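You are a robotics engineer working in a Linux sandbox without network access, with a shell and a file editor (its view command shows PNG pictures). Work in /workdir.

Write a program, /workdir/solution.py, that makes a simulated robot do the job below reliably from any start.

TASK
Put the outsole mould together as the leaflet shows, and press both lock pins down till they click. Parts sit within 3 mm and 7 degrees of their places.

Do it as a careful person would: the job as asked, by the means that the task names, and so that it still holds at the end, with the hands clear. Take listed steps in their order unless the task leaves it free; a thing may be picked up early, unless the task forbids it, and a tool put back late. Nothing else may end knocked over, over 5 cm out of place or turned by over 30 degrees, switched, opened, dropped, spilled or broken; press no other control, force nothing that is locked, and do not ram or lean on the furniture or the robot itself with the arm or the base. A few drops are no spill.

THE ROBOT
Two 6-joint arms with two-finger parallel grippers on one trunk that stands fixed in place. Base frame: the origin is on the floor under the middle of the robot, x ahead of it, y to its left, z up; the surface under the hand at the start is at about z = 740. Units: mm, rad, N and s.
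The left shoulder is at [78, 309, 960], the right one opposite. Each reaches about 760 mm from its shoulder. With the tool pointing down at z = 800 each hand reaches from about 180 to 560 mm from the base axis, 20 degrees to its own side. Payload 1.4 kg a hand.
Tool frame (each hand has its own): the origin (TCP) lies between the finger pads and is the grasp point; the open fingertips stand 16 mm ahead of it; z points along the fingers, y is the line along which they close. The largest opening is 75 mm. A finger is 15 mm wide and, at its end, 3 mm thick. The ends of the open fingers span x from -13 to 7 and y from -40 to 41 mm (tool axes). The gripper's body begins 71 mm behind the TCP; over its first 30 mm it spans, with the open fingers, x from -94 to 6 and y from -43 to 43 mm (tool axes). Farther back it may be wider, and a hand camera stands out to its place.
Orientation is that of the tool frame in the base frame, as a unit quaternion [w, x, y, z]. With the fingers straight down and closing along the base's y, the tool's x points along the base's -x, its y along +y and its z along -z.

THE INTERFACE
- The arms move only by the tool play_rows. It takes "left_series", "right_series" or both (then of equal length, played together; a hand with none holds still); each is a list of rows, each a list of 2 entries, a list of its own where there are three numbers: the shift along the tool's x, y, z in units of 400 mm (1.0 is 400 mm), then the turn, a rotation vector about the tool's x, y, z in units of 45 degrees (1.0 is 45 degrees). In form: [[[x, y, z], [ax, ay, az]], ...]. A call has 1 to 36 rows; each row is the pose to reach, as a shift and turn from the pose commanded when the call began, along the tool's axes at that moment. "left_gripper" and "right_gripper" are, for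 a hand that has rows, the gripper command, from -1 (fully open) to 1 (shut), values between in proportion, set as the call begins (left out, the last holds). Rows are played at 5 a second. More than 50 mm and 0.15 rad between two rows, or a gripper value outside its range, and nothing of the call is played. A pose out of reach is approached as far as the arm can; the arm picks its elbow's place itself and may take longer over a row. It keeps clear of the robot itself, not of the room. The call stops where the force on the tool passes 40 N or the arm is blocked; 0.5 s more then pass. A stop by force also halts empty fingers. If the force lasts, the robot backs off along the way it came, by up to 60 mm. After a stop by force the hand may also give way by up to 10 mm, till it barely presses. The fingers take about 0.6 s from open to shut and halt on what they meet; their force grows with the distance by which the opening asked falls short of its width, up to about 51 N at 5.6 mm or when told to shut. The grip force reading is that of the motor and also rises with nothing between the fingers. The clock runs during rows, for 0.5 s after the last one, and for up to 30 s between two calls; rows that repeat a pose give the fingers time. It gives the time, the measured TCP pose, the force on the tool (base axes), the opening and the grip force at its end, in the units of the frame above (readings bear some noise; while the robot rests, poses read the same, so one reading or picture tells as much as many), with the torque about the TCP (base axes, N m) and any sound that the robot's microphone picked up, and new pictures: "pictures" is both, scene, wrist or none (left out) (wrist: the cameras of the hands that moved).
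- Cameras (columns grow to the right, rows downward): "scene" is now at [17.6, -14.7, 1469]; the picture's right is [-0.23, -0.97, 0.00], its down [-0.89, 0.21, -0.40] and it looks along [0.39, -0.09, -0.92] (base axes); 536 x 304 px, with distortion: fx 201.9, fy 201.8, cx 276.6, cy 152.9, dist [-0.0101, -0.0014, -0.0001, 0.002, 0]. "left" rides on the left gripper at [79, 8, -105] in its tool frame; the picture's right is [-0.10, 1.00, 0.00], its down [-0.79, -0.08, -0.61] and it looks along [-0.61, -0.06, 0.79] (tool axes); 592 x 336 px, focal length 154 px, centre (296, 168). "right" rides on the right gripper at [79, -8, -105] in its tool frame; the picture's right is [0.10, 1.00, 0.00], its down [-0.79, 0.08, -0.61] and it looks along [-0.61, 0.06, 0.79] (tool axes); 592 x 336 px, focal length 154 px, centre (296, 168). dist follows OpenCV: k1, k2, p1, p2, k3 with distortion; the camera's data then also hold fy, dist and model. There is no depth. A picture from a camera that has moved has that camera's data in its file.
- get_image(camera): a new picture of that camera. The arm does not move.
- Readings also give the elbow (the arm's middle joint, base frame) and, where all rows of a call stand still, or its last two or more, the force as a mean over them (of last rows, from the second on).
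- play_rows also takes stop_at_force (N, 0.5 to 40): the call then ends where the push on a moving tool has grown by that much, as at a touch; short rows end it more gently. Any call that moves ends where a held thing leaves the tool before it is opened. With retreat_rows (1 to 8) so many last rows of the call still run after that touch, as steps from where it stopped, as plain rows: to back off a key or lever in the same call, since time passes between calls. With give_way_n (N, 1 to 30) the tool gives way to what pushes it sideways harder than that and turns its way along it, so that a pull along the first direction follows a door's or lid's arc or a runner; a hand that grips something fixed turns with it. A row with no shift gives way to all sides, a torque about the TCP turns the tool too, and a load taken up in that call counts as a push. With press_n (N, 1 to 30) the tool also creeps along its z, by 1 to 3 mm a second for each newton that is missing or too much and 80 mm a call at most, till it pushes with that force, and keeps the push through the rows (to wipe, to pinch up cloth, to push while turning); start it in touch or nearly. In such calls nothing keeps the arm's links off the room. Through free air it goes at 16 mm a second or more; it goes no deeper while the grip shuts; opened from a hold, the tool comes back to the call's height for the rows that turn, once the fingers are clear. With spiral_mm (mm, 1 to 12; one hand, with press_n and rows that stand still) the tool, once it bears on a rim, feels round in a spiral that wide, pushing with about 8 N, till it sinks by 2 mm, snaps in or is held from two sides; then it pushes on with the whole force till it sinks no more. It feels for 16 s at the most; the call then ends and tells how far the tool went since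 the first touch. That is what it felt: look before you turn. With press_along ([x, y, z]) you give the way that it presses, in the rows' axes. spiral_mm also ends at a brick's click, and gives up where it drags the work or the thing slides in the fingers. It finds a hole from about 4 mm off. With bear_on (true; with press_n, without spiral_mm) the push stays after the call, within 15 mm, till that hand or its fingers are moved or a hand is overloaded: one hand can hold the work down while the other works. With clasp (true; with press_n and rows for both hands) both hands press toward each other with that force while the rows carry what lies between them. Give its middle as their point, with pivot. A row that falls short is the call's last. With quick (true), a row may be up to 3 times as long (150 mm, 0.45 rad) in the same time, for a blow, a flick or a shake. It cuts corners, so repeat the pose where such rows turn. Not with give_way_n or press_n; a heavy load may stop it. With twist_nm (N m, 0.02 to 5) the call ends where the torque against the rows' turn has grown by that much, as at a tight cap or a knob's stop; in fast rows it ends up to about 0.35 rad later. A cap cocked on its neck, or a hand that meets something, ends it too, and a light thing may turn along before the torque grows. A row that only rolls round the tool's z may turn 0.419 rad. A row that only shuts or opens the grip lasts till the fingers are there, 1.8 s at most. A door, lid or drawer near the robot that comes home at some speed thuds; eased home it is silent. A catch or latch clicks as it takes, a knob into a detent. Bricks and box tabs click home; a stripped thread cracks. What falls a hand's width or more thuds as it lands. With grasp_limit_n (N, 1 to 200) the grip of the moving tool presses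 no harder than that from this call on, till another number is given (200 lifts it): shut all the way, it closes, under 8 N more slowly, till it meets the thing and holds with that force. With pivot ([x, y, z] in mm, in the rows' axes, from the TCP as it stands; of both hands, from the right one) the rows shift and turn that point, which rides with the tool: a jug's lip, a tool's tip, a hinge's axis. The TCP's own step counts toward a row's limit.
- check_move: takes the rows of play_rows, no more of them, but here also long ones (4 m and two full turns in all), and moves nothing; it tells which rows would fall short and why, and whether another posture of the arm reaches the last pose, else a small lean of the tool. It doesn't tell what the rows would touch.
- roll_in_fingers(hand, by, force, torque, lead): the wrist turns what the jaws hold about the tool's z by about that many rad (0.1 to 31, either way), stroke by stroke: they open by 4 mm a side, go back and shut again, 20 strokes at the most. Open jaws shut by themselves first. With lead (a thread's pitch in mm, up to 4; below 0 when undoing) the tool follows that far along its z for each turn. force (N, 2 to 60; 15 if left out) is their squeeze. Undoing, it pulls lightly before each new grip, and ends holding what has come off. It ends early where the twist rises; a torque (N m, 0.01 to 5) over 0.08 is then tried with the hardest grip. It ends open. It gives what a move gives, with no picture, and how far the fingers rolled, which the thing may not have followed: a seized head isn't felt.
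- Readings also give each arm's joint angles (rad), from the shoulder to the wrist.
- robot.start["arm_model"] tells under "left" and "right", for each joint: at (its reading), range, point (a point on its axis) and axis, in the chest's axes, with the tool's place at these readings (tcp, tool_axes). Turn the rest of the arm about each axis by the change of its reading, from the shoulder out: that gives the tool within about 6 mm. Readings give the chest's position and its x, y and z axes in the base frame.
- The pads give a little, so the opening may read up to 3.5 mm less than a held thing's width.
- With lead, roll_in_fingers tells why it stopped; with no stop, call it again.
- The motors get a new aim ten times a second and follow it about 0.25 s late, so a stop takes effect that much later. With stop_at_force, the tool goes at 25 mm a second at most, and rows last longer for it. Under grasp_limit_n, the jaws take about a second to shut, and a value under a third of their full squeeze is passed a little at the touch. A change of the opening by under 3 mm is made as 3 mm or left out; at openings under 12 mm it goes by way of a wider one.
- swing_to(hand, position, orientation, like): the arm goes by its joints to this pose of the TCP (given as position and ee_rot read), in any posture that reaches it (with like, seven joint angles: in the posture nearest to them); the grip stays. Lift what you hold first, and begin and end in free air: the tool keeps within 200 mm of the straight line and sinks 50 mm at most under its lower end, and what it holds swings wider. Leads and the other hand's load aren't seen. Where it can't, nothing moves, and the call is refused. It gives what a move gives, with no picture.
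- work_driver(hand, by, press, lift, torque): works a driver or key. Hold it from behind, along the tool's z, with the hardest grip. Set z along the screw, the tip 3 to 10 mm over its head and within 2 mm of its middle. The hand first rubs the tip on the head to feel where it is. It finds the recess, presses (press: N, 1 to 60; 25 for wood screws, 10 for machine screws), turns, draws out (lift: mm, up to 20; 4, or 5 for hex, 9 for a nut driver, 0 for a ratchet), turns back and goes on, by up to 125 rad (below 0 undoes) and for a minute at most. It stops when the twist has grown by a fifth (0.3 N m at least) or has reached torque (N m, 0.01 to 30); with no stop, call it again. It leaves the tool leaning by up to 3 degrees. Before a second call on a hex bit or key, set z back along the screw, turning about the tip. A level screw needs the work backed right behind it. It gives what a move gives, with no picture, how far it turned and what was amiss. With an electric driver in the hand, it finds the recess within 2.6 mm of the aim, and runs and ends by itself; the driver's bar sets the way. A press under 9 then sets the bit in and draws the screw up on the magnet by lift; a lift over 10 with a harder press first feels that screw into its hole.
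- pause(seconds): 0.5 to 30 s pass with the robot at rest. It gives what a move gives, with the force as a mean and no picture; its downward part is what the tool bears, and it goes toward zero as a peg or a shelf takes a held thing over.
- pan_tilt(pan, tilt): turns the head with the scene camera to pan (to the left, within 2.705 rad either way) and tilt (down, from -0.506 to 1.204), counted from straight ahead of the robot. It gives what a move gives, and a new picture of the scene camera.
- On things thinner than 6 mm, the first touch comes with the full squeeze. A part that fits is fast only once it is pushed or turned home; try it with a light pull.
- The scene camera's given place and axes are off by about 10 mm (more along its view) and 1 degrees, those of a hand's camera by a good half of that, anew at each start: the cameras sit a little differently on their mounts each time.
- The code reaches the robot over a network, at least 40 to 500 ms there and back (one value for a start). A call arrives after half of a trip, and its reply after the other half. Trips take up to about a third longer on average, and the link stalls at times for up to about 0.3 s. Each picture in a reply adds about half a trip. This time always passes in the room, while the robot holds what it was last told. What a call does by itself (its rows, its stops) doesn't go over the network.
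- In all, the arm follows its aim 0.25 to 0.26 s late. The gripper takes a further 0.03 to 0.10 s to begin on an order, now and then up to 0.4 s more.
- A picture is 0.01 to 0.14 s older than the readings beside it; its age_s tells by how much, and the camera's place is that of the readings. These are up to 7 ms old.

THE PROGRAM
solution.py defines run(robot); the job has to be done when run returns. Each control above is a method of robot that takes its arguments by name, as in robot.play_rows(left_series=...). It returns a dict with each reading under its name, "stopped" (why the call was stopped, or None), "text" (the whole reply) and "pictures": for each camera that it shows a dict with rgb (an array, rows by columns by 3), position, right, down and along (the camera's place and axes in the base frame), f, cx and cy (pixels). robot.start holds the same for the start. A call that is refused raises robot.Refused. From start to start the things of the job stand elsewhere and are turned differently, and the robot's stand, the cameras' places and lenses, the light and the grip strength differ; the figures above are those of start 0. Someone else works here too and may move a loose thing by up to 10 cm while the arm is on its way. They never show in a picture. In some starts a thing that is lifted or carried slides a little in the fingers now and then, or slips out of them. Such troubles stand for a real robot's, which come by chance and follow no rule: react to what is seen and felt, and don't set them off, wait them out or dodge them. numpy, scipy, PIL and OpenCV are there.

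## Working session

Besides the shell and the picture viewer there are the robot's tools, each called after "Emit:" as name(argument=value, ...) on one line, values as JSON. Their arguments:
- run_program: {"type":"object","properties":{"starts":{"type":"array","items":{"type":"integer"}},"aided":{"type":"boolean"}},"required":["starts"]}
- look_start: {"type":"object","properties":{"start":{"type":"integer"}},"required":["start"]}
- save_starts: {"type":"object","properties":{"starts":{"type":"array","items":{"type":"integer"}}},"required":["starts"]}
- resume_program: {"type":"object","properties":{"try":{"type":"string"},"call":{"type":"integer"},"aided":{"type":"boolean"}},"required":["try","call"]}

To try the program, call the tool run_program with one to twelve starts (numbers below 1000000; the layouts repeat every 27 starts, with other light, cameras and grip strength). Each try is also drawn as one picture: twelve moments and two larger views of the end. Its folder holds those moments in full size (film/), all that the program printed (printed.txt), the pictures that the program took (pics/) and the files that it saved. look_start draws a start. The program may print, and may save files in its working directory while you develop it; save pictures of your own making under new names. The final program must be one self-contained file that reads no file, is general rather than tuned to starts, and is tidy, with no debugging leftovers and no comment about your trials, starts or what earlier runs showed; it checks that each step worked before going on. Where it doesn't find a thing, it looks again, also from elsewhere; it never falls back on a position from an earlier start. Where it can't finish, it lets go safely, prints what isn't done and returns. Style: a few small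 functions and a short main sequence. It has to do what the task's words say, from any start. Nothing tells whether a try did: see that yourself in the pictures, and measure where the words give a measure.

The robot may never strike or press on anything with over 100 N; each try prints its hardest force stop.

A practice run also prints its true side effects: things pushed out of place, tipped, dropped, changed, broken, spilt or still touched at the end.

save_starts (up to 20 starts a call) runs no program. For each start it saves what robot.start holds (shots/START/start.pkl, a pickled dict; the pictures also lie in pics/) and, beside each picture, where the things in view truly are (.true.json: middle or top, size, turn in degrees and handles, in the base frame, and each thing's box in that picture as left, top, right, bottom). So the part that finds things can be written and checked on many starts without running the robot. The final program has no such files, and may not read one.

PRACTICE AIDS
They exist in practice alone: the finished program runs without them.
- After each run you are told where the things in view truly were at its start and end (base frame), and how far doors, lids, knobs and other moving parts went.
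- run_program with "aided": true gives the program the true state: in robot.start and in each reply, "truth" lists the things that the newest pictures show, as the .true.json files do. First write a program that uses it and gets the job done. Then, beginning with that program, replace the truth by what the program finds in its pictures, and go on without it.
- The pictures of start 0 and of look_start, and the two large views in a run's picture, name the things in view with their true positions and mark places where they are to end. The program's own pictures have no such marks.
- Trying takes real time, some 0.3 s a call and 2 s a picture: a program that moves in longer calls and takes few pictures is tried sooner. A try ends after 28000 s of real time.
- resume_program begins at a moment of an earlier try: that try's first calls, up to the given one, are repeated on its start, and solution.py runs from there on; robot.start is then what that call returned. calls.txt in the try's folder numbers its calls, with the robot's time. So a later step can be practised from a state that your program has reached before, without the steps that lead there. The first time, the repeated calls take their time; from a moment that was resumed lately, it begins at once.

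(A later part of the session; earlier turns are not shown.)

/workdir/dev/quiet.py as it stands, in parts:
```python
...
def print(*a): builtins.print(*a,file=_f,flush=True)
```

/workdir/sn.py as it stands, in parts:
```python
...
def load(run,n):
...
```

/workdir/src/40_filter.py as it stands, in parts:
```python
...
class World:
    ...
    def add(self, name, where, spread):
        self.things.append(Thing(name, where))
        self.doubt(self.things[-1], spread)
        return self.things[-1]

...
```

```bash
cd /workdir; cat src/30_vision.py src/40_filter.py
```

```text
# ---------------------------------------------------------------- pictures

FINGER_RIDGE = np.array([(6.9, 3.05, 14), (7, 7.4, -11), (7.3, 23.7, -50)])
FINGER_BACK = np.array([(-12.8, 0.92, 13), (-42.6, 0.92, -34)])
FINGER_END = np.array([(6.9, 0.9, 16.1), (6.9, 1.8, 16.1)])
FINGER_OUTLINE = np.array([*FINGER_END, *FINGER_RIDGE, (9, 24, -72), (-55, 0, -56), *FINGER_BACK[::-1]])
BODY_FRONT = np.array([(7, -52, -56), (7, 52, -56), (25, 62, -95), (25, -62, -95)])
BODY = np.array(list(itertools.product((-94, 25), (-52, 52), (-62, -160))))
GREYS = ('pale', 'paper', 'steel')


def finger_points(points, width, side):
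    return (np.asarray(points, float) + (0, width / 2, 0)) * (1, side, 1)


def ramp(values, low, high):
    return np.clip((values - low) / (high - low), 0, 1).astype(np.float32)


def sampled(image, pixels):
    pixels = np.float32(pixels)
    return cv2.remap(image, pixels[..., 0], pixels[..., 1], cv2.INTER_CUBIC, borderMode=cv2.BORDER_REPLICATE)


def hidden(points, eye, things):
    """Which of the points one of the things hides from the eye."""
    covered, rays = np.zeros(len(points), bool), unit(points - eye)
    for thing in things:
        back = inverse(thing.where())
        near = norm(np.cross(rays, moved(thing.where(), thing.middle) - eye), axis=1) < norm(thing.extent)
        for prism in thing.prisms if near.any() else ():
            covered[near] |= prism.hides(moved(back, points[near]), moved(back, eye))
    return covered


class View:
    """A picture from a hand's camera, with its colours judged against the table's."""

    def __init__(self, arm, picture):
        self.arm, self.focal = arm, picture['f']
        self.centre = np.array([picture['cx'], picture['cy']]) - 0.5
        self.rgb = cv2.GaussianBlur(np.float32(picture['rgb']), (0, 0), 0.6)
        self.size = np.array(self.rgb.shape[1::-1])
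        self.place()
        logs = np.log(self.rgb + 6)
        colour = np.dstack([logs[..., 0] - logs[..., 1], logs[..., 1] - logs[..., 2], logs[..., 1]])
        warm, yellow, light = np.moveaxis(colour - self.table_colour(colour), -1, 0)
        lit = ramp(light, -2.0, -1.4)
        self.tones = {
            'green': ramp(-warm, 0.15, 0.45),
            'pale': ramp(-yellow - warm, 0.08, 0.25) * ramp(warm, -0.4, -0.25) * lit,
            'paper': ramp(-yellow - warm, 0.04, 0.12) * ramp(light, -0.5, -0.25),
            'steel': ramp(-yellow - warm, 0, 0.2) * ramp(warm, -0.4, -0.25),
            'yellow': ramp(yellow, 0.15, 0.5) * ramp(yellow - warm, 0, 0.25),
            'brown': ramp(warm + yellow, 0.08, 0.24) * ramp(warm, 0.03, 0.1) * ramp(yellow - warm, -0.6, -0.3) * lit,
            'copper': ramp(warm, 0.25, 0.45),
            'red': ramp(warm - yellow, 0.4, 0.9),
            'dark': 1 - ramp(light, -1.3, -0.6)}

    def place(self):
        """Takes over the filter's present idea of the camera's pose."""
        self.tool, self.mount = self.arm.tool(), self.arm.mount()
        self.camera = self.tool @ self.mount
        mask = np.zeros(self.size[::-1], np.uint8)
        for arm in (self.arm, self.arm.other):
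            fingers = [finger_points(FINGER_OUTLINE, arm.width, side) for side in (-1, 1)]
            for part in fingers + [BODY_FRONT if arm is self.arm else BODY]:
                corners = moved(arm.tool(), part)
                if arm is self.arm:
                    cv2.fillPoly(mask, [np.int32(np.round(self.pixels(corners)))], 1)
                elif moved(inverse(self.camera), corners)[:, 2].min() > 20:
                    cv2.fillPoly(mask, [cv2.convexHull(np.int32(np.round(self.pixels(corners))))], 1)
        self.open = cv2.dilate(mask, np.ones((5, 5), np.uint8)) == 0

    def table_colour(self, colour):
        """The commonest colour where the table should be; its hue is kept from picture to picture."""
        rows, columns = np.mgrid[4:self.size[1]:6, 4:self.size[0]:6]
        spots = self.on_level(np.dstack([columns, rows]), 0)
        seen = colour[rows, columns][self.open[rows, columns] & (np.abs(spots[..., 0] + 80) < 450)
                                     & (np.abs(spots[..., 1] + 40) < 190)]
        hue = self.arm.table_hue
        if hue is None:
            hue = np.median(seen[seen[:, 2] > np.percentile(seen[:, 2], 40), :2], 0)
        alike = seen[norm(seen[:, :2] - hue, axis=1) < 0.08]
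        if len(alike) > 150:
            self.arm.table_hue = np.median(alike[:, :2], 0)
            self.arm.table_light = np.percentile(alike[:, 2], 65)
        return np.float32([*self.arm.table_hue, self.arm.table_light])

    def pixels(self, points):
        local = moved(inverse(self.camera), points)
        return local[..., :2] / np.maximum(local[..., 2:], 1) * self.focal + self.centre

    def on_level(self, pixels, height):
        """Where the rays through the pixels meet the level plane at this height."""
        rays = np.concatenate([(pixels - self.centre) / self.focal, np.ones_like(pixels[..., :1])], -1)
        rays = rays @ self.camera[:3, :3].T
        return self.camera[:3, 3] + rays * (height - self.camera[2, 3]) / np.minimum(rays[..., 2:], -0.01)

    def inside(self, pixels):
        return ((pixels > 3) & (pixels < self.size - 4)).all(-1)

    def shows(self, points):
        """Which points lie in the picture and are not behind the gripper."""
        pixels = self.pixels(points)
        shown = self.inside(pixels)
        shown[shown] = self.open[tuple(np.int32(np.round(pixels[shown])).T[::-1])]
        return shown

    def edge_offsets(self, pixels, normals, tone, spread):
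        """How far along each normal the likeliest edge lies, and how clear it is (0 to 1).

        tone is the colour expected on the inner side, or None for an edge of any colours.
        """
        reach = min(2.5 * spread.max() + 1, 16)
        steps = np.arange(-reach - 2, reach + 2.01, 0.5)
        lines = pixels[:, None] + normals[:, None] * steps[:, None]
        colours = sampled(self.rgb, lines)
        rise = norm(colours[:, 2:] - colours[:, :-2], axis=2)
        level = (norm(colours[:, :-6], axis=2) + norm(colours[:, 6:], axis=2)) / 2 + 30
        before, here, after = rise[:, 1:-3], rise[:, 2:-2], rise[:, 3:-1]
        clear = ramp(here / level, 0.02, 0.16 if tone in ('', 'pale', 'paper', 'dark') else 0.07) * (here >= before) * (here > after)
        if tone not in ('', 'steel'):
            tones = sampled(self.tones[tone], lines)
            clear = clear * ramp(tones[:, :-6] - tones[:, 6:], -0.05 if tone in GREYS else 0.05, 0.3)
        steps = steps[3:-3]
        best = (clear * np.sqrt(here) * np.exp(-0.5 * (steps / spread[:, None]) ** 2)).argmax(1)
        before, here, after, clear = (a[np.arange(len(best)), best] for a in (before, here, after, clear))
        fine = 0.25 * (before - after) / np.minimum(before - 2 * here + after, -1e-6)
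        return steps[best] + np.clip(fine, -0.5, 0.5), clear * (np.abs(steps[best]) < 2.5 * spread + 1)

    def plan_view(self, tone, middle, radius, height, step, known):
        """A tone on a level square seen from above: 1 where it is, -1 where not, 0 where unseen or known."""
        marks = 2 * self.tones[tone] - 1
        for thing in known:
            corners = moved(thing.where(), thing.corners)
            corners = corners[moved(inverse(self.camera), corners)[:, 2] > 15]
            if len(corners) and (tone in GREYS or thing.prisms[0].tone not in GREYS):
                hull = cv2.convexHull(np.int32(np.round(self.pixels(corners))))
                cv2.fillPoly(marks, [hull], 0)
                cv2.polylines(marks, [hull], True, 0, 4)
        offsets = np.arange(-round(radius / step), round(radius / step) + 1) * step
        points = np.stack(np.broadcast_arrays(middle[0] + offsets, middle[1] + offsets[:, None], height), -1)
        plan = sampled(marks, self.pixels(points)) * self.shows(points)
        if radius < 150:
            plan[plan < 0] *= ~hidden(points[plan < 0], self.camera[:3, 3], known)
        return plan

    def shadow(self, points, height):
        """Where the points appear in a plan view at this height."""
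        eye = self.camera[:3, 3]
        return (eye + (points - eye) * (height - eye[2]) / np.minimum(points[:, 2:] - eye[2], -5))[:, :2]

    def stencil(self, prisms, where, spot, radius, step):
        """Weights that add up to 1 over a plan view about the spot in which just these prisms stand out."""
        side = 2 * round(radius / step) + 1
        mask = np.zeros((side, side), np.uint8)

        def cells(loop, z):
            flat = self.shadow(moved(where, np.c_[loop, np.full(len(loop), z)]), spot[2])
            return np.int32(np.round(((flat - spot[:2]) / step + side // 2) * 16))

        for prism in prisms:
            loops = [cells(prism.outline, prism.top)]
            if prism.shows == 'silhouette':
                loops = [cv2.convexHull(np.vstack(loops + [cells(prism.outline, prism.bottom)]))]
            elif prism.bottom == 0:
                loops += [cells(hole, prism.top) for hole in prism.holes]
            cv2.fillPoly(mask, loops, 1, shift=4)
        brush = cv2.getStructuringElement(cv2.MORPH_ELLIPSE, (7, 7))
        outer, inner = cv2.dilate(mask, brush) - mask, mask - cv2.erode(mask, brush, iterations=2)
        return np.float32(inner / max(inner.sum(), 1) - outer / max(outer.sum(), 1)) / 2

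    def search(self, name, guess, spot, radius, turns, known=(), more_views=()):
        """The best match for each turn of a guess about a spot, shifted within a radius; best first."""
        prisms = [prism for prism in SHAPES[name] if prism.tone]
        corners = moved(guess, corner_points(prisms))
        spot = np.array([*spot[:2], moved(guess, UP * prisms[0].top)[2]])
        margin = norm(self.shadow(corners, spot[2]) - spot[:2], axis=1).max() * 1.1 + 12
        step = 2.0 if margin > 120 else 1.0
        margin = round(min(margin, 250) / step) * step
        tones = {prism.tone: [like for like in prisms if like.tone == prism.tone] for prism in prisms}
        plans = [np.mean([view.plan_view(tone, spot, radius + margin, spot[2], step, known)
                          for view in (self, *more_views)], 0) for tone in tones]
        found = []
        for turn in turns:
            where = pose(spot, rot_z(turn)) @ pose(-spot) @ guess
            scores = sum(share * cv2.matchTemplate(plan, self.stencil(alike, where, spot, margin, step), cv2.TM_CCORR)
                         for share, alike, plan in zip((1,) if len(tones) == 1 else (0.7, 0.3), tones.values(), plans))
            _, score, _, cell = cv2.minMaxLoc(scores)
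            found.append((score, pose([*(np.array(cell) - len(scores) // 2) * step, 0]) @ where))
        return sorted(found, key=lambda match: -match[0])

    def blobs(self, tone, known):
        """Area and middle of the patches of a tone on the table that the known things do not explain."""
        plan = np.uint8(self.plan_view(tone, (0, 0), 500, 8, 2, known) > 0.1)
        _, _, stats, middles = cv2.connectedComponentsWithStats(plan)
        return [(4 * area, middle) for area, middle in zip(stats[1:, 4], 2 * middles[1:] - 500)
                if area > 10 and abs(middle[1]) < 275]


# ---------------------------------------------------------------- what is where

ARM_ERRORS = {
    'stand': np.array([100, 100, 2.5, 0.4 * DEG, 0.4 * DEG, 1 * DEG]),
    'offset': np.array([1.5, 2, 2, 2.5, 2.5, 2.5]) * DEG,
    'sag': np.array([0, 0.08, 0.15, 0.4, 0.4, 0.4]) * DEG,
    'play': np.array([0.05, 0.03, 0.03, 0.05, 0.05, 0.05]) * DEG,
    'lash': np.array([0, 0, 0, 0.08, 0.08, 0.08]) * DEG,
    'wobble': np.array([0.1, 0.08, 0.08, 0.15, 0.15, 0.15]) * DEG,
    'mount': np.array([6, 6, 8, 0.5 * DEG, 0.5 * DEG, 0.5 * DEG])}
USUAL_ERRORS = {
    'sag': np.array([0, 0.02, 0.04, 0.35, 0.45, 0.3]) * DEG,
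    'play': np.array([-0.15, -0.02, 0, -0.03, -0.04, -0.03]) * DEG,
    'lash': np.array([0, 0, 0, 0.09, 0.08, 0.08]) * DEG}
# How far the outline of a thing may be shifted and swollen in one picture (pixels), and its size be off (mm²).
OUTLINE_ERRORS = np.array([0.16, 0.16, 1.4, 70])
TABLE_HEIGHT = 740
ALUMINIUM = 2.65e-5  # N per mm³


def matched(misfits, clear):
    """How well each edge of a thing was found; its outline as a whole may have swollen or shrunk a little."""
    swelling = np.clip(misfits @ clear / (clear.sum() + 4), -0.8, 0.8)
    return clear * (np.abs(misfits - swelling) < 1)


class ArmModel:
    """Where an arm's tool and camera truly are, given its joint readings."""

    def __init__(self, name, reading):
        self.name, self.side = name, 1 if name == 'left' else -1
        self.shoulder = pose((60, 300 * self.side, 960))
        self.stand = pose((0, -520, -TABLE_HEIGHT), rot_z(90 * DEG)) @ self.shoulder
        self.errors = {key: np.zeros(6) + USUAL_ERRORS.get(key, 0) for key in ARM_ERRORS}
        self.table_hue = self.table_light = self.angles = self.load = self.other = None
        self.direction, self.travel = np.zeros(6), np.zeros(6)
        self.read(reading)

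    def read(self, reading):
        j, mirror = reading[self.name + '_joint angles'], -self.side
        angles = np.array([mirror * j[0], j[1], j[3] - 90 * DEG, j[4], mirror * (90 * DEG - j[5]), mirror * j[6]])
        if self.angles is not None:
            self.direction = np.clip(self.direction + (angles - self.angles) / (0.2 * DEG), -1, 1)
            self.travel += np.abs(angles - self.angles)
        self.angles, self.width = angles, reading[self.name + '_width']

    def causes(self, angles):
        """What each kind of joint error is proportional to."""
        load = gravity_torques(angles)
        return {'offset': 1, 'sag': load, 'play': self.direction, 'lash': np.tanh(load / 0.08), 'wobble': 1}

    def bias(self, angles):
        return sum(self.errors[key] * cause for key, cause in self.causes(angles).items())

    def root(self):
        return nudged(self.stand, self.errors['stand'])

    def tool(self, angles=None):
        angles = self.angles if angles is None else angles
        return self.root() @ chain(angles + self.bias(angles))[0]

    def mount(self):
        along, right = np.array([-0.609, -0.06 * self.side, 0.791]), np.array([-0.098 * self.side, 0.995, 0])
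        axes = Rotation.from_matrix(np.c_[right, np.cross(along, right), along]).as_matrix()
        return nudged(pose((79.3, 7.8 * self.side, -105.4), axes), self.errors['mount'])


class Thing:
    """A part on the table or in the mould; while it is held, its pose is counted from the tool."""

    def __init__(self, name, where):
        self.name, self.prisms, self.pose, self.holder = name, SHAPES[name], where, None
        self.corners = corner_points(self.prisms)
        self.middle = (self.corners.max(0) + self.corners.min(0)) / 2
        self.extent = self.corners.max(0) - self.middle
        self.weight = ALUMINIUM * sum(prism.volume for prism in self.prisms)

    def where(self):
        return self.holder.tool() @ self.pose if self.holder else self.pose

    def top(self):
        return moved(self.where(), UP * self.prisms[0].top)


class World:
    """A Kalman filter over the arms' errors and the things' poses, fed with edges in pictures."""

    def __init__(self, arms):
        self.arms, self.things, self.slots, self.covariance = arms, [], {}, np.zeros((0, 0))
        for arm, other in zip(arms, arms[::-1]):
            arm.other = other
            for key, spread in ARM_ERRORS.items():
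                self.doubt((arm, key), spread)
        self.base = self.add('base', pose(), np.zeros(6))

    def doubt(self, key, spread, afresh=False):
        """Adds uncertainty to an entry of the filter, or starts the entry afresh."""
        if key not in self.slots:
            self.slots[key] = slice(len(self.covariance), len(self.covariance) + len(spread))
            self.covariance = np.pad(self.covariance, (0, len(spread)))
        slot = self.slots[key]
        if afresh:
            self.covariance[slot, :] = self.covariance[:, slot] = 0
        self.covariance[slot, slot] += np.diag(np.square(spread)) if np.ndim(spread) == 1 else spread @ spread.T

    def add(self, name, where, spread):
        self.things.append(Thing(name, where))
        self.doubt(self.things[-1], spread)
        return self.things[-1]

    def remove(self, thing):
        gone = self.slots.pop(thing)
        self.things.remove(thing)
        self.covariance = np.delete(np.delete(self.covariance, gone, 0), gone, 1)
        self.slots = {key: slice(6 * k, 6 * k + 6) for k, key in enumerate(self.slots)}

    def shift(self, change):
        for key, slot in self.slots.items():
            if isinstance(key, Thing):
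                key.pose = nudged(key.pose, change[slot]) if change[slot].any() else key.pose
            else:
                key[0].errors[key[1]] += change[slot]

    def age(self, arm):
        """Lets the arm's wobble drift by as much as its joints have moved."""
        kept = np.exp(-0.06 - arm.travel.sum() / 2 - arm.travel / (0.05, 0.4, 0.4, 0.4, 0.2, 0.2))
        slot = self.slots[arm, 'wobble']
        self.covariance[slot, :] *= kept[:, None]
        self.covariance[:, slot] *= kept
        arm.errors['wobble'] *= kept
        self.doubt((arm, 'wobble'), ARM_ERRORS['wobble'] * np.sqrt(1 - kept ** 2))
        arm.travel = np.zeros(6)

    def tool_rates(self, arm):
        """The tool's twist for each entry of the filter."""
        rates, root = np.zeros((6, len(self.covariance))), arm.root()
        joints = np.kron(np.eye(2), root[:3, :3]) @ jacobian(arm.angles + arm.bias(arm.angles))
        for key, cause in arm.causes(arm.angles).items():
            rates[:, self.slots[arm, key]] = joints * cause
        rates[:, self.slots[arm, 'stand']] = carried_twist(root, arm.tool())
        return rates

    def hand_over(self, thing, arm):
        """Counts a thing's pose from this arm's tool from now on, or from the mould if arm is None."""
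        tool, where, slot = (arm or thing.holder).tool(), thing.where(), self.slots[thing]
        rates = carried_twist(tool, where) @ self.tool_rates(arm or thing.holder)
        turn, change = np.kron(np.eye(2), tool[:3, :3]), np.eye(len(self.covariance))
        change[slot] = turn.T @ (change[slot] - rates) if arm else turn @ change[slot] + rates
        self.covariance = change @ self.covariance @ change.T
        (arm or thing.holder).load = thing if arm else None
        thing.holder, thing.pose = arm, inverse(tool) @ where if arm else where

    def visible_edges(self, view, thing):
        """Rows of point, direction and outer side for the thing's edges in view, and their tones.

        A plate's outline against another plate is left out, and at the pocket's rim its top edge stands in for it.
        """
        where, eye = thing.where(), view.camera[:3, 3]
        rows, tones = [], []
        for prism in thing.prisms:
            if prism.tone:
                edges = prism.edges(moved(inverse(where), eye))
                rows.append(edges[:, :9])
                tones += ['' if hole else prism.tone for hole in edges[:, 9]]
        rows, tones = np.vstack(rows).reshape(-1, 3, 3) @ where[:3, :3].T, np.array(tones, str)
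        rows[:, 0] += where[:3, 3]
        seen = np.ones(len(rows), bool)
        if thing.name in PLATE_X:
            sunk = self.base.prisms[0].distance(rows[:, 0]) < 2.5
            rows[sunk, 0] += thing.prisms[0].top * where[:3, 2]
            tones[sunk] = ''
            plates = [other for other in self.things if other is not thing and other.name in PLATE_X]
            seen = sunk | ~hidden(3 * rows[:, 0] - 2 * eye, eye, plates)
        seen &= view.shows(rows[:, 0])
        seen[seen] = ~hidden(rows[seen, 0], eye, self.things)
        return rows[seen], tones[seen]

    @staticmethod
    def finger_edges(view):
        rows = []
        for side in (-1, 1):
            for line, outward in ((FINGER_RIDGE, (0.3, side, 0.5)), (FINGER_BACK, (-1, -side, 0.5)),
                                  (FINGER_END, (1, 0, 1))):
                line = finger_points(line, view.arm.width, side)
                for a, b in zip(line, line[1:]):
                    count = int(norm(b - a) / 6) + 3
                    rows += [(a + (b - a) * (k + 0.5) / count, unit(b - a), outward) for k in range(count)]
        rows = np.array(rows) @ view.tool[:3, :3].T
        rows[:, 0] += view.tool[:3, 3]
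        return rows, np.full(len(rows), 'dark')

    def edge_rates(self, view, thing, rows):
        """Each edge's pixel, and how far it moves for each outline error and each entry of the filter."""
        points, along, outward = rows.transpose(1, 0, 2)
        arm, axes, rays = view.arm, view.camera[:3, :3], points - view.camera[:3, 3]
        planes = np.cross(along, rays)
        planes *= np.sign((planes * outward).sum(1))[:, None] / norm(planes @ axes[:, :2], axis=1)[:, None]
        pixels, normals = view.pixels(points), planes @ axes[:, :2]
        gain = planes * view.focal / (rays @ axes[:, 2:])

        def about(frame, axes=np.eye(4)):
            return np.hstack([gain, np.cross(points - frame[:3, 3], gain)]) @ np.kron(np.eye(2), axes[:3, :3])

        holder = thing.holder if thing else arm
        rates = np.zeros((len(points), len(self.covariance)))
        if holder is not arm:
            rates -= about(view.tool) @ self.tool_rates(arm)
            if holder:
                rates += about(holder.tool()) @ self.tool_rates(holder)
        if thing:
            rates[:, self.slots[thing]] += about(thing.where(), holder.tool() if holder else np.eye(4))
        rates[:, self.slots[arm, 'mount']] -= about(view.camera, view.tool)
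        farther = (moved(thing.where(), thing.middle) - view.camera[:3, 3]) / thing.extent.max() ** 2 if thing else 0 * UP
        return pixels, np.c_[normals, np.ones(len(points)), gain @ farther], rates

    def measure(self, view, thing, covariance, narrowing):
        """Looks for a thing's edges near their expected places; None stands for the fingers."""
        rows, tones = self.visible_edges(view, thing) if thing else self.finger_edges(view)
        pixels, normals, rates = self.edge_rates(view, thing, rows)
        spread = np.clip(np.sqrt(np.abs((rates @ covariance * rates).sum(1))) * narrowing, 0.9, 6)
        offsets, clear = np.zeros((2, len(rows)))
        for tone in set(tones):
            k = tones == tone
            offsets[k], clear[k] = view.edge_offsets(pixels[k], normals[k, :2], tone, spread[k])
        return rates, normals, offsets, clear, spread

    def observe(self, view, things, hint=None, least=-1):
        """Fits the things to the picture; gives the share of each one's edges that was found (-1: unseen).

        hint is an entry of the filter and a change to it from which the fit begins. The fit is taken
        back if the share of all edges is under least, and the second result tells whether it was kept.
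        """
        prior, total = self.covariance, np.zeros(len(self.covariance))
        if hint:
            total[self.slots[hint[0]]] = hint[1]
            self.shift(total)
            view.place()
        for narrowing in (1.3, 0.7, 0.35, 0.15, 0):
            measured = [self.measure(view, thing, prior, narrowing) for thing in things]
            step = np.zeros(len(prior))
            for round_ in range(3):
                weight, pull = np.zeros_like(prior), np.zeros(len(prior))
                for rates, normals, offsets, clear, spread in measured:
                    misfit = (offsets - rates @ step) / (spread * (1.5, 0.8, 0.6)[round_])
                    shares = clear / (1 + misfit ** 2) / spread * min(2, 120 / (len(clear) + 1))
                    both = np.c_[rates, normals, offsets]
                    sums = both.T @ (both * shares[:, None])
                    own = slice(len(prior), -1)
                    sums -= sums[:, own] @ np.linalg.solve(sums[own, own] + np.diag(OUTLINE_ERRORS ** -2.0), sums[own])
                    weight += sums[:len(prior), :len(prior)]
                    pull += sums[:len(prior), -1]
                posterior = np.linalg.solve(np.eye(len(prior)) + prior @ weight, prior)
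                step = posterior @ (pull + weight @ total) - total
            self.shift(step)
            total += step
            view.place()
        found = [matched(offsets - rates @ step, clear) for rates, _, offsets, clear, _ in measured]
        kept = sum(map(sum, found)) > least * sum(map(len, found))
        if kept:
            self.covariance = (posterior + posterior.T) / 2
        else:
            self.shift(-total)
            view.place()
        return [edges.mean() if len(edges) > 8 else -1 for edges in found], kept

    def find_fingers(self, view):
        """Learns how the camera sits on its mount from where the fingers stand in the picture."""
        rows, _ = self.finger_edges(view)
        normals = self.edge_rates(view, None, rows)[1][:, :2]
        shifts = np.mgrid[-18:19:2, -18:19:2, -22:23:2].reshape(3, -1).T
        pixels = view.pixels(rows[:, 0] - (shifts @ view.tool[:3, :3].T)[:, None])
        light = np.log(view.rgb[..., 1] + 10)
        contrast = np.clip(sampled(light, pixels + 2.5 * normals) - sampled(light, pixels - 2.5 * normals), -0.5, 0.5)
        hint = (view.arm, 'mount'), np.r_[shifts[contrast.sum(1).argmax()], 0, 0, 0]
        return self.observe(view, [None], hint)[0][0]

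    def find_base(self, view):
        """Ties the arm to the mould by the base in the picture; tells whether it was found."""
        found = view.search('base', pose(), (0, 0), 160, np.arange(-12, 13, 3) * DEG)[0][1]
        root = view.arm.root()
        hint = (view.arm, 'stand'), twist_between(root, inverse(found) @ root)
        return self.observe(view, [self.base], hint, least=0.55)[0][0] >= 0.55
```

```bash
cd /workdir; cat dev/hook.py dev/full.py mk.sh res.py lg.sh; cat dry.py
```

```text
# ======== development harness
import builtins, pickle, sys, time, traceback
np.set_printoptions(precision=2, suppress=True, linewidth=200)
_out = open('out.txt', 'w')
LOG = []
import re
def dbg(*a): builtins.print(f'[{len(LOG)}]', re.sub(r'(?<=[\[ ]) +','',' '.join(map(str,a))), file=_out, flush=True)
KEYS=set()
class Tap:
    def __init__(s, robot): s._r = robot; s.start = robot.start; s.Refused = robot.Refused; s.last = robot.start
    def __getattr__(s, name):
        f = getattr(s._r, name)
        def call(**kw):
            try: o = f(**kw)
            except s.Refused as e:
                LOG.append((name, kw, {'refused': str(e)})); dbg('REFUSED', name, e); raise
            LOG.append((name, kw, o)); s.last = o
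            if o.get('stopped'): dbg('STOPPED', o['stopped'][:150])
            for line in o['text'].split('\n'):
                if name!='check_move' and re.search('heard|reach',line): dbg('SOUND',line[:150])
            return o
        return call
NAMES={'heel tread plate':'heel','arch tread plate':'arch','ball tread plate':'ball','toe tread plate':'toe','size stamp':'stamp','heel filler':'filler','mould frame':'frame','mould lid':'lid','guide pin':'guide pin','air vent':'vent','pouring bush':'bush','lock pin':'lock pin'}
TAP=[]
def all_truth():
    for o in [TAP[0].start]+[l[2] for l in LOG]:
        t=o.get('truth') or []
        yield from (t['things'] if isinstance(t,dict) else t)
BASE=[]
def base_centre():
    if BASE: return BASE[0]
    for t in all_truth():
        if t['name']=='pouring bush': return np.array([t['centre'][0]+104,t['centre'][1]-324.7,740])
def truth_of(thing):
    B=base_centre(); m=moved(thing.where(),thing.middle)
    if B is None: return ''
    t=TAP[0].last.get('truth') or []
    c=[(rot_z(90*DEG)@(t['centre']-B),t) for t in (t['things'] if isinstance(t,dict) else t) if NAMES.get(t['name'])==thing.name]
    if not c: return ''
    p,t=min(c,key=lambda x:norm(x[0]-m)); return f"true err {np.round(m-p,1)} yaw {t['yaw']+90:.0f} tilt {t['tilt']}"
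def show(thing):
    w=thing.where(); return f"{thing.name} {np.round(w[:3,3],1)} yaw {heading(w)/DEG:.1f} up {np.round(w[:2,2]/DEG,1)} {truth_of(thing)}"
def drawview(world,view,things,scale=2,gain=1.2):
    im=cv2.resize(np.clip(view.rgb[...,::-1]*gain,0,255).astype(np.uint8),None,fx=scale,fy=scale,interpolation=cv2.INTER_CUBIC)
    for t in things:
        rows,tones=world.visible_edges(view,t) if t.prisms[0].tone else ([],0)
        if t.name=='leaflet':
            for x,y in view.pixels(moved(t.pose,t.corners[len(t.corners)//2:])): cv2.circle(im,(int(x*scale),int(y*scale)),1,(255,0,0),-1)
        if not len(rows): continue
        px=view.pixels(rows[:,0]); r,n,o,c,s=world.measure(view,t,world.covariance,0)
        for (x,y),oo,cc in zip(px,o,c):
            cv2.circle(im,(int(((x+.5)*scale-.5)*16),int(((y+.5)*scale-.5)*16)),12,(0,255,0) if cc>.3 and abs(oo)<1 else (0,0,255),-1,cv2.LINE_AA,4)
    return im
def wrap(cls,name):
    def deco(f):
        old=getattr(cls,name); setattr(cls,name,lambda s,*a,**k:f(old,s,*a,**k))
    return deco
@wrap(Cell,'look')
def _(old,s,arm,*a,**k):
    E={k:x.copy() for k,x in arm.errors.items()}; v=old(s,arm,*a,**k); E,arm.errors=arm.errors,E; T=arm.tool(); arm.errors=E; e=twist_between(T,arm.tool())
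    dbg('look',arm.name[0],np.round(arm.tool()[:3,3]),'inn',np.round(e[:3],1),' '.join(f'{t.name[:3]}{g*100:.0f}' for t,g in v.shares.items() if g>=0),f'q3 {arm.angles[2]:.1f} |',rel(arm) if arm.load else rel(arm.other) if arm.other.load else '')
    cv2.imwrite(f'o{len(LOG):04d}.jpg',drawview(s,v,s.things)); return v
@wrap(Cell,'recognise')
def _(old,s,view,names,spot,radius,*x):
    o2=s.observe; R=[]
    def obs(v,th,*a,**k): g=o2(v,th,*a,**k); R.append(f'{th[0].name}@{heading(th[0].pose)/DEG:.0f}:{g[0][0]:.2f}'); return g
    s.observe=obs
    try: n,w=old(s,view,names,spot,radius,*x)
    finally: del s.observe
    dbg('  recognise',np.round(spot),' '.join(sorted(R,key=lambda r:-float(r.split(':')[1]))[:3]),'->',n and show(Thing(n,w))); return n,w
SNAP={}
@wrap(Cell,'picture')
def _(old,s,arm):
    v=old(s,arm)
    SNAP[len(LOG)]=dict(arm=arm.name,cov=np.float32(s.covariance),things=[(t.name,t.pose.copy(),t.holder and t.holder.name) for t in s.things],
        arms={a.name:dict(errors={k:e.copy() for k,e in a.errors.items()},angles=a.angles,direction=a.direction,width=a.width,table_hue=a.table_hue,table_light=getattr(a,'table_light',None)) for a in s.arms})
    return v
_init=Trouble.__init__
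def _tinit(s,*a): _init(s,*a); dbg('TROUBLE',*a)
Trouble.__init__=_tinit
def rel(arm):
    t=arm.load
    return f"{t.name} {np.round(t.where()[:3,3],1)} up {np.round(t.where()[:2,2]/DEG,1)} yaw {heading(t.where())/DEG:.1f} {truth_of(t).split(' yaw')[0][5:]}" if t else f"T {np.round(arm.tool()[:3,3],1)}"
WATCH=[]
def watch():
    t=TAP[0].last.get('truth') or []; B=base_centre(); out=''
    for x in (t['things'] if isinstance(t,dict) else t) if WATCH else ():
        n=NAMES.get(x['name']); p=rot_z(90*DEG)@(x['centre']-B)
        if n in('vent','guide pin','lock pin') and p[2]>30 and abs(p[1])<40 and p[0]*WATCH[0]>0 and abs(p[0])<150:
            out+=f"{n[0].upper()}({p[0]:.0f},{p[1]:.0f},{p[2]-30*(n=='lock pin'):.0f})t{x['tilt']}"+(f"y{x['yaw']:.0f} " if n=='vent' else ' ')
    return out
def force(arm): return np.round(rot_z(90*DEG)@TAP[0].last[arm.name+'_wrist_force'],1)
@wrap(Arm,'glide')
def _(old,s,tool,*a,**k):
    r=old(s,tool,*a,**k); e=twist_between(tool,s.tool()); dbg('  glide err',np.round(e[:3],1),np.round(e[3:]/DEG,1),'F',force(s),rel(s)); return r
@wrap(Arm,'grip')
def _(old,s,w,**k):
    T=s.tool(); r=old(s,w,**k); dbg('  grip',round(w,1),'moved',np.round(s.tool()[:3,3]-T[:3,3],1),'w',s.width,rel(s),'leads',np.int32(s.leads.ravel()*1000)); return r
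@wrap(Arm,'squeeze')
def _(old,s):
    T=s.tool(); old(s); dbg('  grip 0 moved',np.round(s.tool()[:3,3]-T[:3,3],1),'w',s.width,rel(s))
CHUNK=[0]
@wrap(Arm,'urge')
def _(old,s,steps,*a,**k):
    if CHUNK[0]:
        def play(aims,**kk):
            del s.play
            for i in range(0,len(aims),CHUNK[0]):
                r=s.play(aims[i:i+CHUNK[0]],**kk); dbg('     .',i+CHUNK[0],'F',force(s),rel(s))
            return r
        s.play=play
    r=old(s,steps,*a,**k)
    if QUIET[0]: QUIET.append('%.1f,%.1f,%.0f'%(*(s.load.where()-steps[-1][0]@s.load.pose)[:2,3],s.load.where()[2,3])+(f'F{norm(steps[-1][1]):.1f}' if norm(steps[-1][1])>.5 else '')); return r
    e=twist_between(steps[-1][0],s.tool()); dbg('  urge  lag',np.round(e[:3],1),np.round(e[3:]/DEG,1),'F',force(s),rel(s),watch()); return r
KIN=[]
@wrap(Arm,'read')
def _(old,s,r):
    old(s,r); KIN.append((len(LOG),s.name,getattr(s,'aim',s.angles).copy(),s.angles.copy(),np.r_[r[s.name+'_wrist_force'],r[s.name+'_torque']],r.get(s.name+'_mean force'),r['t']))
def pitch_of(T): return round(math.atan2(-T[2,0],-T[2,2])/DEG)
def desc(h): return '-' if not h else f'{h.arm.name[0]} c{h.cost:.1f} w{h.width:.0f} p{pitch_of(h.start@h.grip)}/{pitch_of(h.goal@h.grip)} y{heading(-h.start@h.grip)/DEG:.0f}/{heading(-h.goal@h.grip)/DEG:.0f}'
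def state(s):
    return dict(v2=1,cov=s.covariance.copy(),things=[(t.name,t.pose.copy(),t.holder and t.holder.name) for t in s.things],arm=s.arm.name,missing=list(s.missing),fallen=set(s.fallen),origin=s.origin,base=base_centre(),
      locked=[SEATS.index(k) for k in s.locked],fitted=[(SEATS.index(k),s.things.index(t)) for k,t in s.fitted.items()],
      arms={a.name:{k:v for k,v in pickle.loads(pickle.dumps({k:v for k,v in a.__dict__.items() if k not in('robot','load','other')})).items()} for a in s.arms})
def restore(robot,S):
    c=Fitter(robot); A={a.name:a for a in c.arms}
    for t in list(c.things): c.remove(t)
    for name,where,h in S['things']:
        t=c.add(name,where.copy(),np.zeros(6)); t.holder=A.get(h)
        if h: A[h].load=t
    c.locked={SEATS[i] for i in S.get('locked',())}; c.origin=S.get('origin')
    c.base=c.things[0]; c.covariance=S['cov']; c.arm=A[S['arm']]; c.missing=S['missing']; c.fallen=S.get('fallen',set()); BASE.extend([S['base']] if S.get('base') is not None else []); c.fitted={SEATS[i if 'v2' in S else {10:11,11:12,12:10}.get(i,i)]:c.things[j] for i,j in S['fitted']}
    for h,d in S['arms'].items(): A[h].__dict__.update(d)
    if not c.named('robot'): c.add('robot',c.arms[0].root()@inverse(c.arms[0].shoulder),np.zeros(6))
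    return c
CHECK={}
@wrap(Fitter,'fit')
def _(old,s,seat):
    CHECK[SEATS.index(seat)]=(len(LOG),state(s)); dbg('=====',SEATS.index(seat),seat.name,'t',TAP[0].last['t']); old(s,seat); dbg('===== done',show(s.fitted[seat]))
@wrap(Fitter,'plan')
def _(old,s,thing,seat):
    t0=time.time(); h=old(s,thing,seat)
    if not h: dbg('== no plan',show(thing)); return h
    dbg('== plan',show(thing),'|',desc(h),f'o{h.opening:.0f} tilt{(h.start@h.grip)[2,1]:.2f}','->',h.seat and h.seat.name,np.round(h.goal[:3,3]),f'{time.time()-t0:.1f}s'); return h
@wrap(Fitter,'feel_in')
def _(old,s,arm,seat,goal,way,lean,aside,w):
    dbg('== feel',seat.name,np.round(way[:2],1),round(lean/DEG),aside,'goal',np.round(s.place_of(seat)[:3,3],1)); old(s,arm,seat,goal,way,lean,aside,w)
@wrap(Fitter,'sink')
def _(old,s,*a):
    r=old(s,*a); dbg('== sunk',r,np.round(a[0].load.where()[:3,3]-a[2][:3,3],1),truth_of(a[0].load)); return r
@wrap(Fitter,'check_load')
def _(old,s,arm,*a):
    p=arm.load.pose.copy(); old(s,arm,*a); e=twist_between(p,arm.load.pose)
    if norm(e[:3])>1.5 or norm(e[3:])>2*DEG: dbg('== slid',np.round(e[:3],1),np.round(e[3:]/DEG,1),rel(arm))
@wrap(Fitter,'drag')
def _(old,s,thing):
    CHECK['drag',len(LOG)]=(len(LOG),state(s)); dbg('== drag',show(thing)); old(s,thing); dbg('== dragged',show(thing))
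@wrap(Fitter,'recover')
def _(old,s):
    dbg('== recover',s.arm.width); old(s)
@wrap(Fitter,'press')
def _(old,s,pin):
    CHECK['press',len(s.locked)]=(len(LOG),state(s)); WATCH[:]=[pin.pose[0,3]]; dbg('== press',show(pin)); r=old(s,pin); dbg('== pressed',r,show(pin),watch()); WATCH[:]=[]; return r
@wrap(Fitter,'is_seated')
def _(old,s,thing,seat):
    r=old(s,thing,seat); dbg('== seated',r,show(thing)); return r
real_run=run
@wrap(Fitter,'steer')
def _(old,s,arm,*a):
    old(s,arm,*a); dbg('== steered',rel(arm),watch())
@wrap(Fitter,'thread')
def _(old,s,arm,seat,stance):
    WATCH[:]=[seat.place[0]]; CHECK['thread',SEATS.index(seat)]=(len(LOG),state(s)); dbg('== thread')
    try: old(s,arm,seat,stance); dbg('== caught',rel(arm),watch())
    finally: WATCH[:]=[]
QUIET=[0]
@wrap(Arm,'creep')
def _(old,s,tool,push,tol):
    n=len(LOG); QUIET[:]=[1]
    try: r=old(s,tool,push,tol)
    finally: trace=QUIET[1:]; QUIET[:]=[0]
    dbg('  creep',len(LOG)-n,np.round(-r,1),rel(s),watch(),' '.join(trace)); return r
@wrap(Fitter,'watch')
def _(old,s,arm):
    old(s,arm); dbg('== watch',[(np.round(w.tool()[:3,3]),round(w.gap(w.angles)),round(norm((w.tool()@w.mount())[:3,3]-arm.load.where()[:3,3])),round(math.acos(abs(w.tool()[:3,1]@arm.tool()[:3,1]))/DEG),pitch_of(w.tool())) for w in s.watchers])
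@wrap(Fitter,'mend')
def _(old,s):
    CHECK['mend',len(s.locked)]=(len(LOG),state(s)); dbg('===== mend'); old(s)
def run(robot):
    tap = Tap(robot)
    TAP.append(tap)
    try: main(tap)
    except Exception:
        dbg(traceback.format_exc()[-700:]); builtins.print(traceback.format_exc()[-150:])
    finally: pickle.dump((dict(robot.start), LOG), open('log.pkl', 'wb')); pickle.dump(SNAP,open('snap.pkl','wb')); pickle.dump(KIN,open('kin.pkl','wb')); pickle.dump(CHECK,open('check.pkl','wb'))
main=real_run
#!/bin/bash
cd /workdir; cat src/*.py dev/hook.py "$@" > solution.py; python3 -m py_compile solution.py
# res.py run key [seats expr] : builds solution.py that resumes at a check point
import pickle,sys,base64,zlib,os,numpy as np
run,key=sys.argv[1],eval(sys.argv[2]); n,S=pickle.load(open(f'/workdir/runs/{run}/check.pkl','rb'))[key]
if S.get('base') is None:
    st,L=pickle.load(open(f'/workdir/runs/{run}/log.pkl','rb'))
    for o in [st]+[l[2] for l in L]:
        t=o.get('truth') or []
        b=[x for x in (t['things'] if isinstance(t,dict) else t) if x['name']=='pouring bush']
        if b: S['base']=np.array([b[0]['centre'][0]+104,b[0]['centre'][1]-324.7,740]); break
body=sys.argv[3] if len(sys.argv)>3 else '[c.fit(s) for s in SEATS if s not in c.fitted]; c.park(c.arm)'
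open('/workdir/dev/res.py','w').write(f"import base64,zlib\ndef main(robot):\n    c=restore(robot,pickle.loads(zlib.decompress(base64.b64decode({base64.b64encode(zlib.compress(pickle.dumps(S)))!r}))))\n    {body}\n")
os.system('/workdir/mk.sh '+os.environ.get('X','')+' dev/res.py'); L=pickle.load(open(f'/workdir/runs/{run}/log.pkl','rb'))[1]
print('resume',run,'at call',len(open(f'/workdir/runs/{run}/calls.txt').readlines())-sum('refused' not in l[2] for l in L[n:]))
#!/bin/bash
# lg.sh run from to [pattern to drop]
awk -v a=$2 -v b=$3 -F'[][]' '$2>=a && $2<=b' /workdir/runs/$1/out.txt | grep -vE "${4:-glide err}" | sed -E 's/ leads \[.*//; s/ (lid|rac|fra|ven|bus|gui|loc)[0-9]+\b/&/g' | cut -c1-${W:-190}
from core import *
import json,types
NAMES={'heel tread plate':'heel','arch tread plate':'arch','ball tread plate':'ball','toe tread plate':'toe','size stamp':'stamp','heel filler':'filler','mould frame':'frame','mould lid':'lid','guide pin':'guide pin','air vent':'vent','pouring bush':'bush','lock pin':'lock pin'}
class Fake:
    Refused=KeyError
    def __init__(s,st): s.start=st
def play(s,aims,width=None,**k):
    s.aim=np.array(aims[-1]); s.angles=np.array(getattr(s,'_goal',s.aim)); s.__dict__.pop('_goal',None)
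    if width is not None: s.width=width or W[0]
    return {'text':'click','stopped':None}
def follow(s,path,width=None):
    c=C[0]; tools=[s.root()@chain(a+s.bias(s.angles))[0] for a in path]
    h=hand_clearance(tools,{s.width},c.standing())
    if h<-1.5: NOTES.append(f'hit{h:.0f}')
    Q[0]=min(Q[0],min(a[2] for a in path)); s._goal=path[-1]; play(s,path,width)
def urge(s,steps):
    s._goal=s.nearest(steps[-1][0]); Q[0]=min(Q[0],s._goal[2]); return play(s,[s._goal])
Arm.play,Arm.follow,Arm.urge=play,follow,urge; Arm.settle_aim=lambda s:None
Cell.picture=lambda s,arm:types.SimpleNamespace(arm=arm)
def creep(s,tool,push,tol): s.angles=s.aim=s.nearest(tool); Q[0]=min(Q[0],s.angles[2]); return np.zeros(3)
Arm.creep=creep
_watch=Cell.watch
def watch(s,arm):
    _watch(s,arm)
    if not s.watchers: NOTES.append('NOWATCH')
Cell.watch=watch
_thread=Fitter.thread
def thread(s,arm,seat,stance): _thread(s,arm,seat,stance); arm.angles=arm.aim=arm.nearest(s.goal_of(seat,stance)@inverse(arm.load.pose))
Fitter.thread=thread
Cell.look=lambda s,arm,view=None:types.SimpleNamespace(shares=collections.defaultdict(lambda:1),camera=arm.tool()@arm.mount())
World.doubt=lambda s,key,*a,**k:s.slots.setdefault(key,0)
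def hand_over(s,thing,arm):
    tool,where=(arm or thing.holder).tool(),thing.where(); (arm or thing.holder).load=thing if arm else None
    thing.holder,thing.pose=arm,inverse(tool)@where if arm else where
World.hand_over=hand_over
W=[0];C=[None];NOTES=[];Q=[0]
def pitch(T): return round(math.atan2(-T[2,0],-T[2,2])/DEG)
_plan=Fitter.plan
def plan(s,thing,seat):
    t0=time.time(); h=_plan(s,thing,seat)
    if not h: NOTES.append(f'DRAG from {np.int32(thing.pose[:2,3])}'); return h
    end=h.seat; W[0]=h.width-1
    NOTES.append(f"{h.arm.name[0]}{pitch(h.start@h.grip)}/{pitch(h.goal@h.grip)}c{h.cost:.0f}"+('' if end is seat else '>'+('twin' if end else str(np.int32(h.goal[:2,3]))))+(f'({time.time()-t0:.0f}s)' if time.time()-t0>5 else '')+(f' o{h.opening:.0f}w{h.width:.0f}t{(h.start@h.grip)[2,1]:.1f}' if thing.name=='lock pin' else '')); return h
Fitter.plan=plan
_put=Fitter.put_down
def put(s,arm,where): _put(s,arm,where); arm.load.pose=inverse(arm.tool())@where
Fitter.put_down=put
_sink=Fitter.sink
def sink(s,arm,seat,goal): r=_sink(s,arm,seat,goal); arm.angles=arm.aim=arm.nearest(goal@inverse(arm.load.pose)); return r
Fitter.sink=sink
_ways=Fitter.ways_in
def ways(s,*a): r=_ways(s,*a); NOTES.append('L'+'/'.join(f'{abs(l)/DEG:.0f}' for w,l in r)) if len(r)<2 or abs(r[0][1])<min(12*DEG,1.75/abs(a[1].half))-.01 else 0; return r
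Fitter.ways_in=ways
Cell.reconsider=lambda *a:None
Fitter.locate=lambda s,seat:min(s.loose([seat.name]),key=lambda t:norm(t.pose[:2,3]-s.place_of(seat)[:2,3]))
_seated=Fitter.is_seated
Fitter.is_seated=lambda s,t,seat:_seated(s,t,seat) or True
def build(n):
    st=pickle.load(open(f'shots/{n}/start.pkl','rb')); T={}
    for f in glob.glob(f'shots/{n}/pics/*.true.json'):
        for x in json.load(open(f))['things']: T[x['name'],tuple(x.get('centre',()))]=x
    T=list(T.values()); bush=[x for x in T if x['name']=='pouring bush']; 
    b=bush[0]['centre'] if bush else (lambda v:(v[0]+74,v[1]))(min(x['centre'] for x in T if x['name']=='air vent'))
    B=np.array([b[0]+104,b[1]-324.7,740]); c=Fitter(Fake(st)); C[0]=c; R=rot_z(90*DEG)
    for a in c.arms: a.errors['stand'][:2]=(R@-B)[:2]-(0,-520)
    rack=pose((-324.7,-49,0),R); c.add('rack',rack,0)
    for name,xs in RACK_SEATS.items():
        for x in xs: c.add(name,rack@pose((x,0,RACK_TOP-(20 if name=='guide pin' else 7))),0)
    for x in T:
        if x['name']=='mould leaflet': p=R@(x['centre']-B); c.add('leaflet',pose((p[0],p[1],0),rot_z((x.get('yaw',-90)+90)*DEG))@pose((0,-96,0),rot_x(75*DEG)),0)
        name=NAMES.get(x['name'])
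        if name and name not in RACK_SEATS:
            p=R@(x['centre']-B); yaw=(x['yaw']+90)*DEG
            w=pose(axes=rot_z(yaw+(PINYAW if name=='lock pin' else 0)))@rests(name)[0]; t=Thing(name,w); m=moved(w,t.middle); c.add(name,pose((p[0]-m[0],p[1]-m[1],0))@w,0)
    if not c.named('leaflet'): c.add('leaflet',pose((0,200,0),rot_x(75*DEG)),0)
    return c,B
PINYAW=-90*DEG
if __name__=='__main__':
  for n in sys.argv[2:]:
    c,B=build(n); line=[]; only=sys.argv[1]
    for seat in SEATS:
        NOTES.clear(); Q[0]=0
        if not c.loose([seat.name]):
            c.fitted[seat]=c.add(seat.name,c.place_of(seat),0); continue
        try:
            if only!='all' and seat.name not in only: raise Trouble('')
            for k in range(5):
                c.bring(seat)
                if seat in c.fitted: break
            else: raise Trouble('loop')
        except Trouble as e:
            if str(e): NOTES.append(f'**{e}**')
            t=c.arm.load or c.locate(seat); t.holder=c.arm.load=None; t.pose=c.place_of(seat); c.fitted[seat]=t; c.arm.angles=c.arm.aim=c.arm.rest
        if NOTES: line.append(f"{seat.name[:3]} {' '.join(NOTES)}"+(f' q{Q[0]:.1f}' if Q[0]<-.75 else ''))
    print(n,np.int32(B[:2]),' | '.join(line),flush=True)
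```

```bash
cd /workdir; python3 - <<'E'
import json,glob,collections
S=collections.defaultdict(set)
for f in glob.glob('shots/*/pics/*.true.json'):
    for x in json.load(open(f))['things']:
        S[x['name']].add(str(x.get('size')))
for k,v in S.items(): print(k,list(v)[:4])
x=json.load(open(sorted(glob.glob('shots/0/pics/*scene.true.json'))[0]))
for t in x['things']: print(t)
E
cat dims.py | head -60
```

```text
heel tread plate ['[45.0, 44.0, 24.0]']
arch tread plate ['[37.0, 50.0, 14.0]']
ball tread plate ['[34.0, 59.0, 14.0]']
toe tread plate ['[33.0, 58.0, 14.0]']
size stamp ['[12.0, 12.0, 21.0]']
heel filler ['[24.0, 24.0, 10.0]']
mould frame ['[264.0, 75.0, 22.0]']
mould lid ['[264.0, 75.0, 30.0]']
guide pin ['[10.0, 10.0, 56.0]']
air vent ['[13.0, 13.0, 20.0]']
pouring bush ['[24.0, 24.0, 26.0]']
lock pin ['[20.0, 20.0, 60.0]']
yellow sandal ['[122.0, 48.0, 39.0]']
shoe box right lid wing ['None']
shoe box lid flap ['None']
mould leaflet ['[420.0, 193.0, 265.0]']
{'name': 'heel tread plate', 'centre': [619.0, -313.0, 752.0], 'size': [45.0, 44.0, 24.0], 'yaw': -77.0, 'tilt': 0, 'foot_top_z': [740.0, 764.0]}
{'name': 'arch tread plate', 'centre': [495.0, -296.0, 747.0], 'size': [37.0, 50.0, 14.0], 'yaw': 5.0, 'tilt': 0, 'foot_top_z': [740.0, 754.0], 'box': [312, 107, 320, 117]}
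{'name': 'ball tread plate', 'centre': [365.0, -392.0, 747.0], 'size': [34.0, 59.0, 14.0], 'yaw': -114.0, 'tilt': 0, 'foot_top_z': [740.0, 754.0], 'box': [341, 126, 350, 140]}
{'name': 'toe tread plate', 'centre': [539.0, -408.0, 747.0], 'size': [33.0, 58.0, 14.0], 'yaw': -25.0, 'tilt': 0, 'foot_top_z': [740.0, 754.0]}
{'name': 'heel filler', 'centre': [350.0, -244.0, 745.0], 'size': [24.0, 24.0, 10.0], 'yaw': -94.0, 'tilt': 0, 'foot_top_z': [740.0, 750.0], 'box': [309, 141, 315, 147]}
{'name': 'mould frame', 'centre': [404.0, -57.0, 751.0], 'size': [264.0, 75.0, 22.0], 'yaw': -77.0, 'tilt': 0, 'foot_top_z': [740.0, 762.0], 'box': [233, 126, 293, 158]}
{'name': 'mould lid', 'centre': [491.0, 147.0, 755.0], 'size': [264.0, 75.0, 30.0], 'yaw': 2.0, 'tilt': 0, 'foot_top_z': [740.0, 770.0], 'box': [202, 110, 221, 164]}
{'name': 'guide pin', 'centre': [617.0, 235.0, 782.0], 'size': [10.0, 10.0, 56.0], 'yaw': -90.0, 'tilt': 0, 'foot_top_z': [754.0, 810.0]}
{'name': 'air vent', 'centre': [403.0, 235.0, 776.0], 'size': [13.0, 13.0, 20.0], 'yaw': -90.0, 'tilt': 0, 'foot_top_z': [767.0, 786.0]}
{'name': 'guide pin', 'centre': [577.0, 235.0, 782.0], 'size': [10.0, 10.0, 56.0], 'yaw': -90.0, 'tilt': 0, 'foot_top_z': [754.0, 810.0]}
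{'name': 'air vent', 'centre': [369.0, 235.0, 776.0], 'size': [13.0, 13.0, 20.0], 'yaw': -90.0, 'tilt': 0, 'foot_top_z': [767.0, 786.0]}
{'name': 'pouring bush', 'centre': [443.0, 235.0, 779.0], 'size': [24.0, 24.0, 26.0], 'yaw': -90.0, 'tilt': 0, 'foot_top_z': [767.0, 792.0], 'box': [183, 142, 191, 149]}
{'name': 'lock pin', 'centre': [763.0, 113.0, 750.0], 'size': [20.0, 20.0, 60.0], 'yaw': -56.0, 'tilt': 90, 'foot_top_z': [738.0, 762.0], 'box': [207, 80, 217, 88]}
{'name': 'lock pin', 'centre': [678.0, 110.0, 750.0], 'size': [20.0, 20.0, 60.0], 'yaw': -117.0, 'tilt': 90, 'foot_top_z': [736.0, 764.0], 'box': [212, 92, 220, 104]}
{'name': 'yellow sandal', 'centre': [427.0, 495.0, 760.0], 'size': [122.0, 48.0, 39.0], 'yaw': -5.0, 'tilt': 0, 'foot_top_z': [740.0, 779.0], 'box': [113, 153, 133, 183]}
{'name': 'shoe box right lid wing', 'centre': [381.0, 673.0, 741.0], 'handles': [[367.0, 662.0, 741.0]], 'moves': 'turns', 'axis': [0.0, 1.0, 0.0], 'pivot': [400.0, 676.0, 741.0], 'now': 0.0, 'shut_open': [90.0, 0.0], 'box': [57, 181, 95, 197]}
import sys,pickle,numpy as np,re,glob,os
def th(o):
    t=o.get('truth') or []
    return t['things'] if isinstance(t,dict) else t
for d in sorted(glob.glob('runs/0[4-9]*/log.pkl')):
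    if os.path.getsize(d)<5e7: continue
    st,LOG=pickle.load(open(d,'rb'))
    G=[];L=[];V=[];S={}
    for n,kw,o in LOG:
        T=th(o)
        for t in T: S[t['name']]=t.get('size',[])
        g=[t['centre'] for t in T if t['name']=='guide pin' and abs(t['centre'][2]-780)<1.5 and t['tilt']<1]
        if len(g)==2 and abs(g[0][1]-g[1][1])>150: G.append(abs(g[0][1]-g[1][1]))
        g=[t['centre'] for t in T if t['name']=='lock pin' and abs(t['centre'][2]-786)<1.5 and t['tilt']<2]
        if len(g)==2: L.append(abs(g[0][1]-g[1][1]))
        g=[t['centre'] for t in T if t['name']=='air vent' and abs(t['centre'][2]-800)<1.5 and t['tilt']<2]
        if len(g)==2: V.append(abs(g[0][1]-g[1][1]))
    print(d[5:-8],[round(float(np.mean(x)),1) if x else None for x in (G,L,V)],[[int(v) for v in S.get(k,[])] for k in ('mould frame','lock pin','air vent','guide pin','heel tread plate')])
    del st,LOG
```

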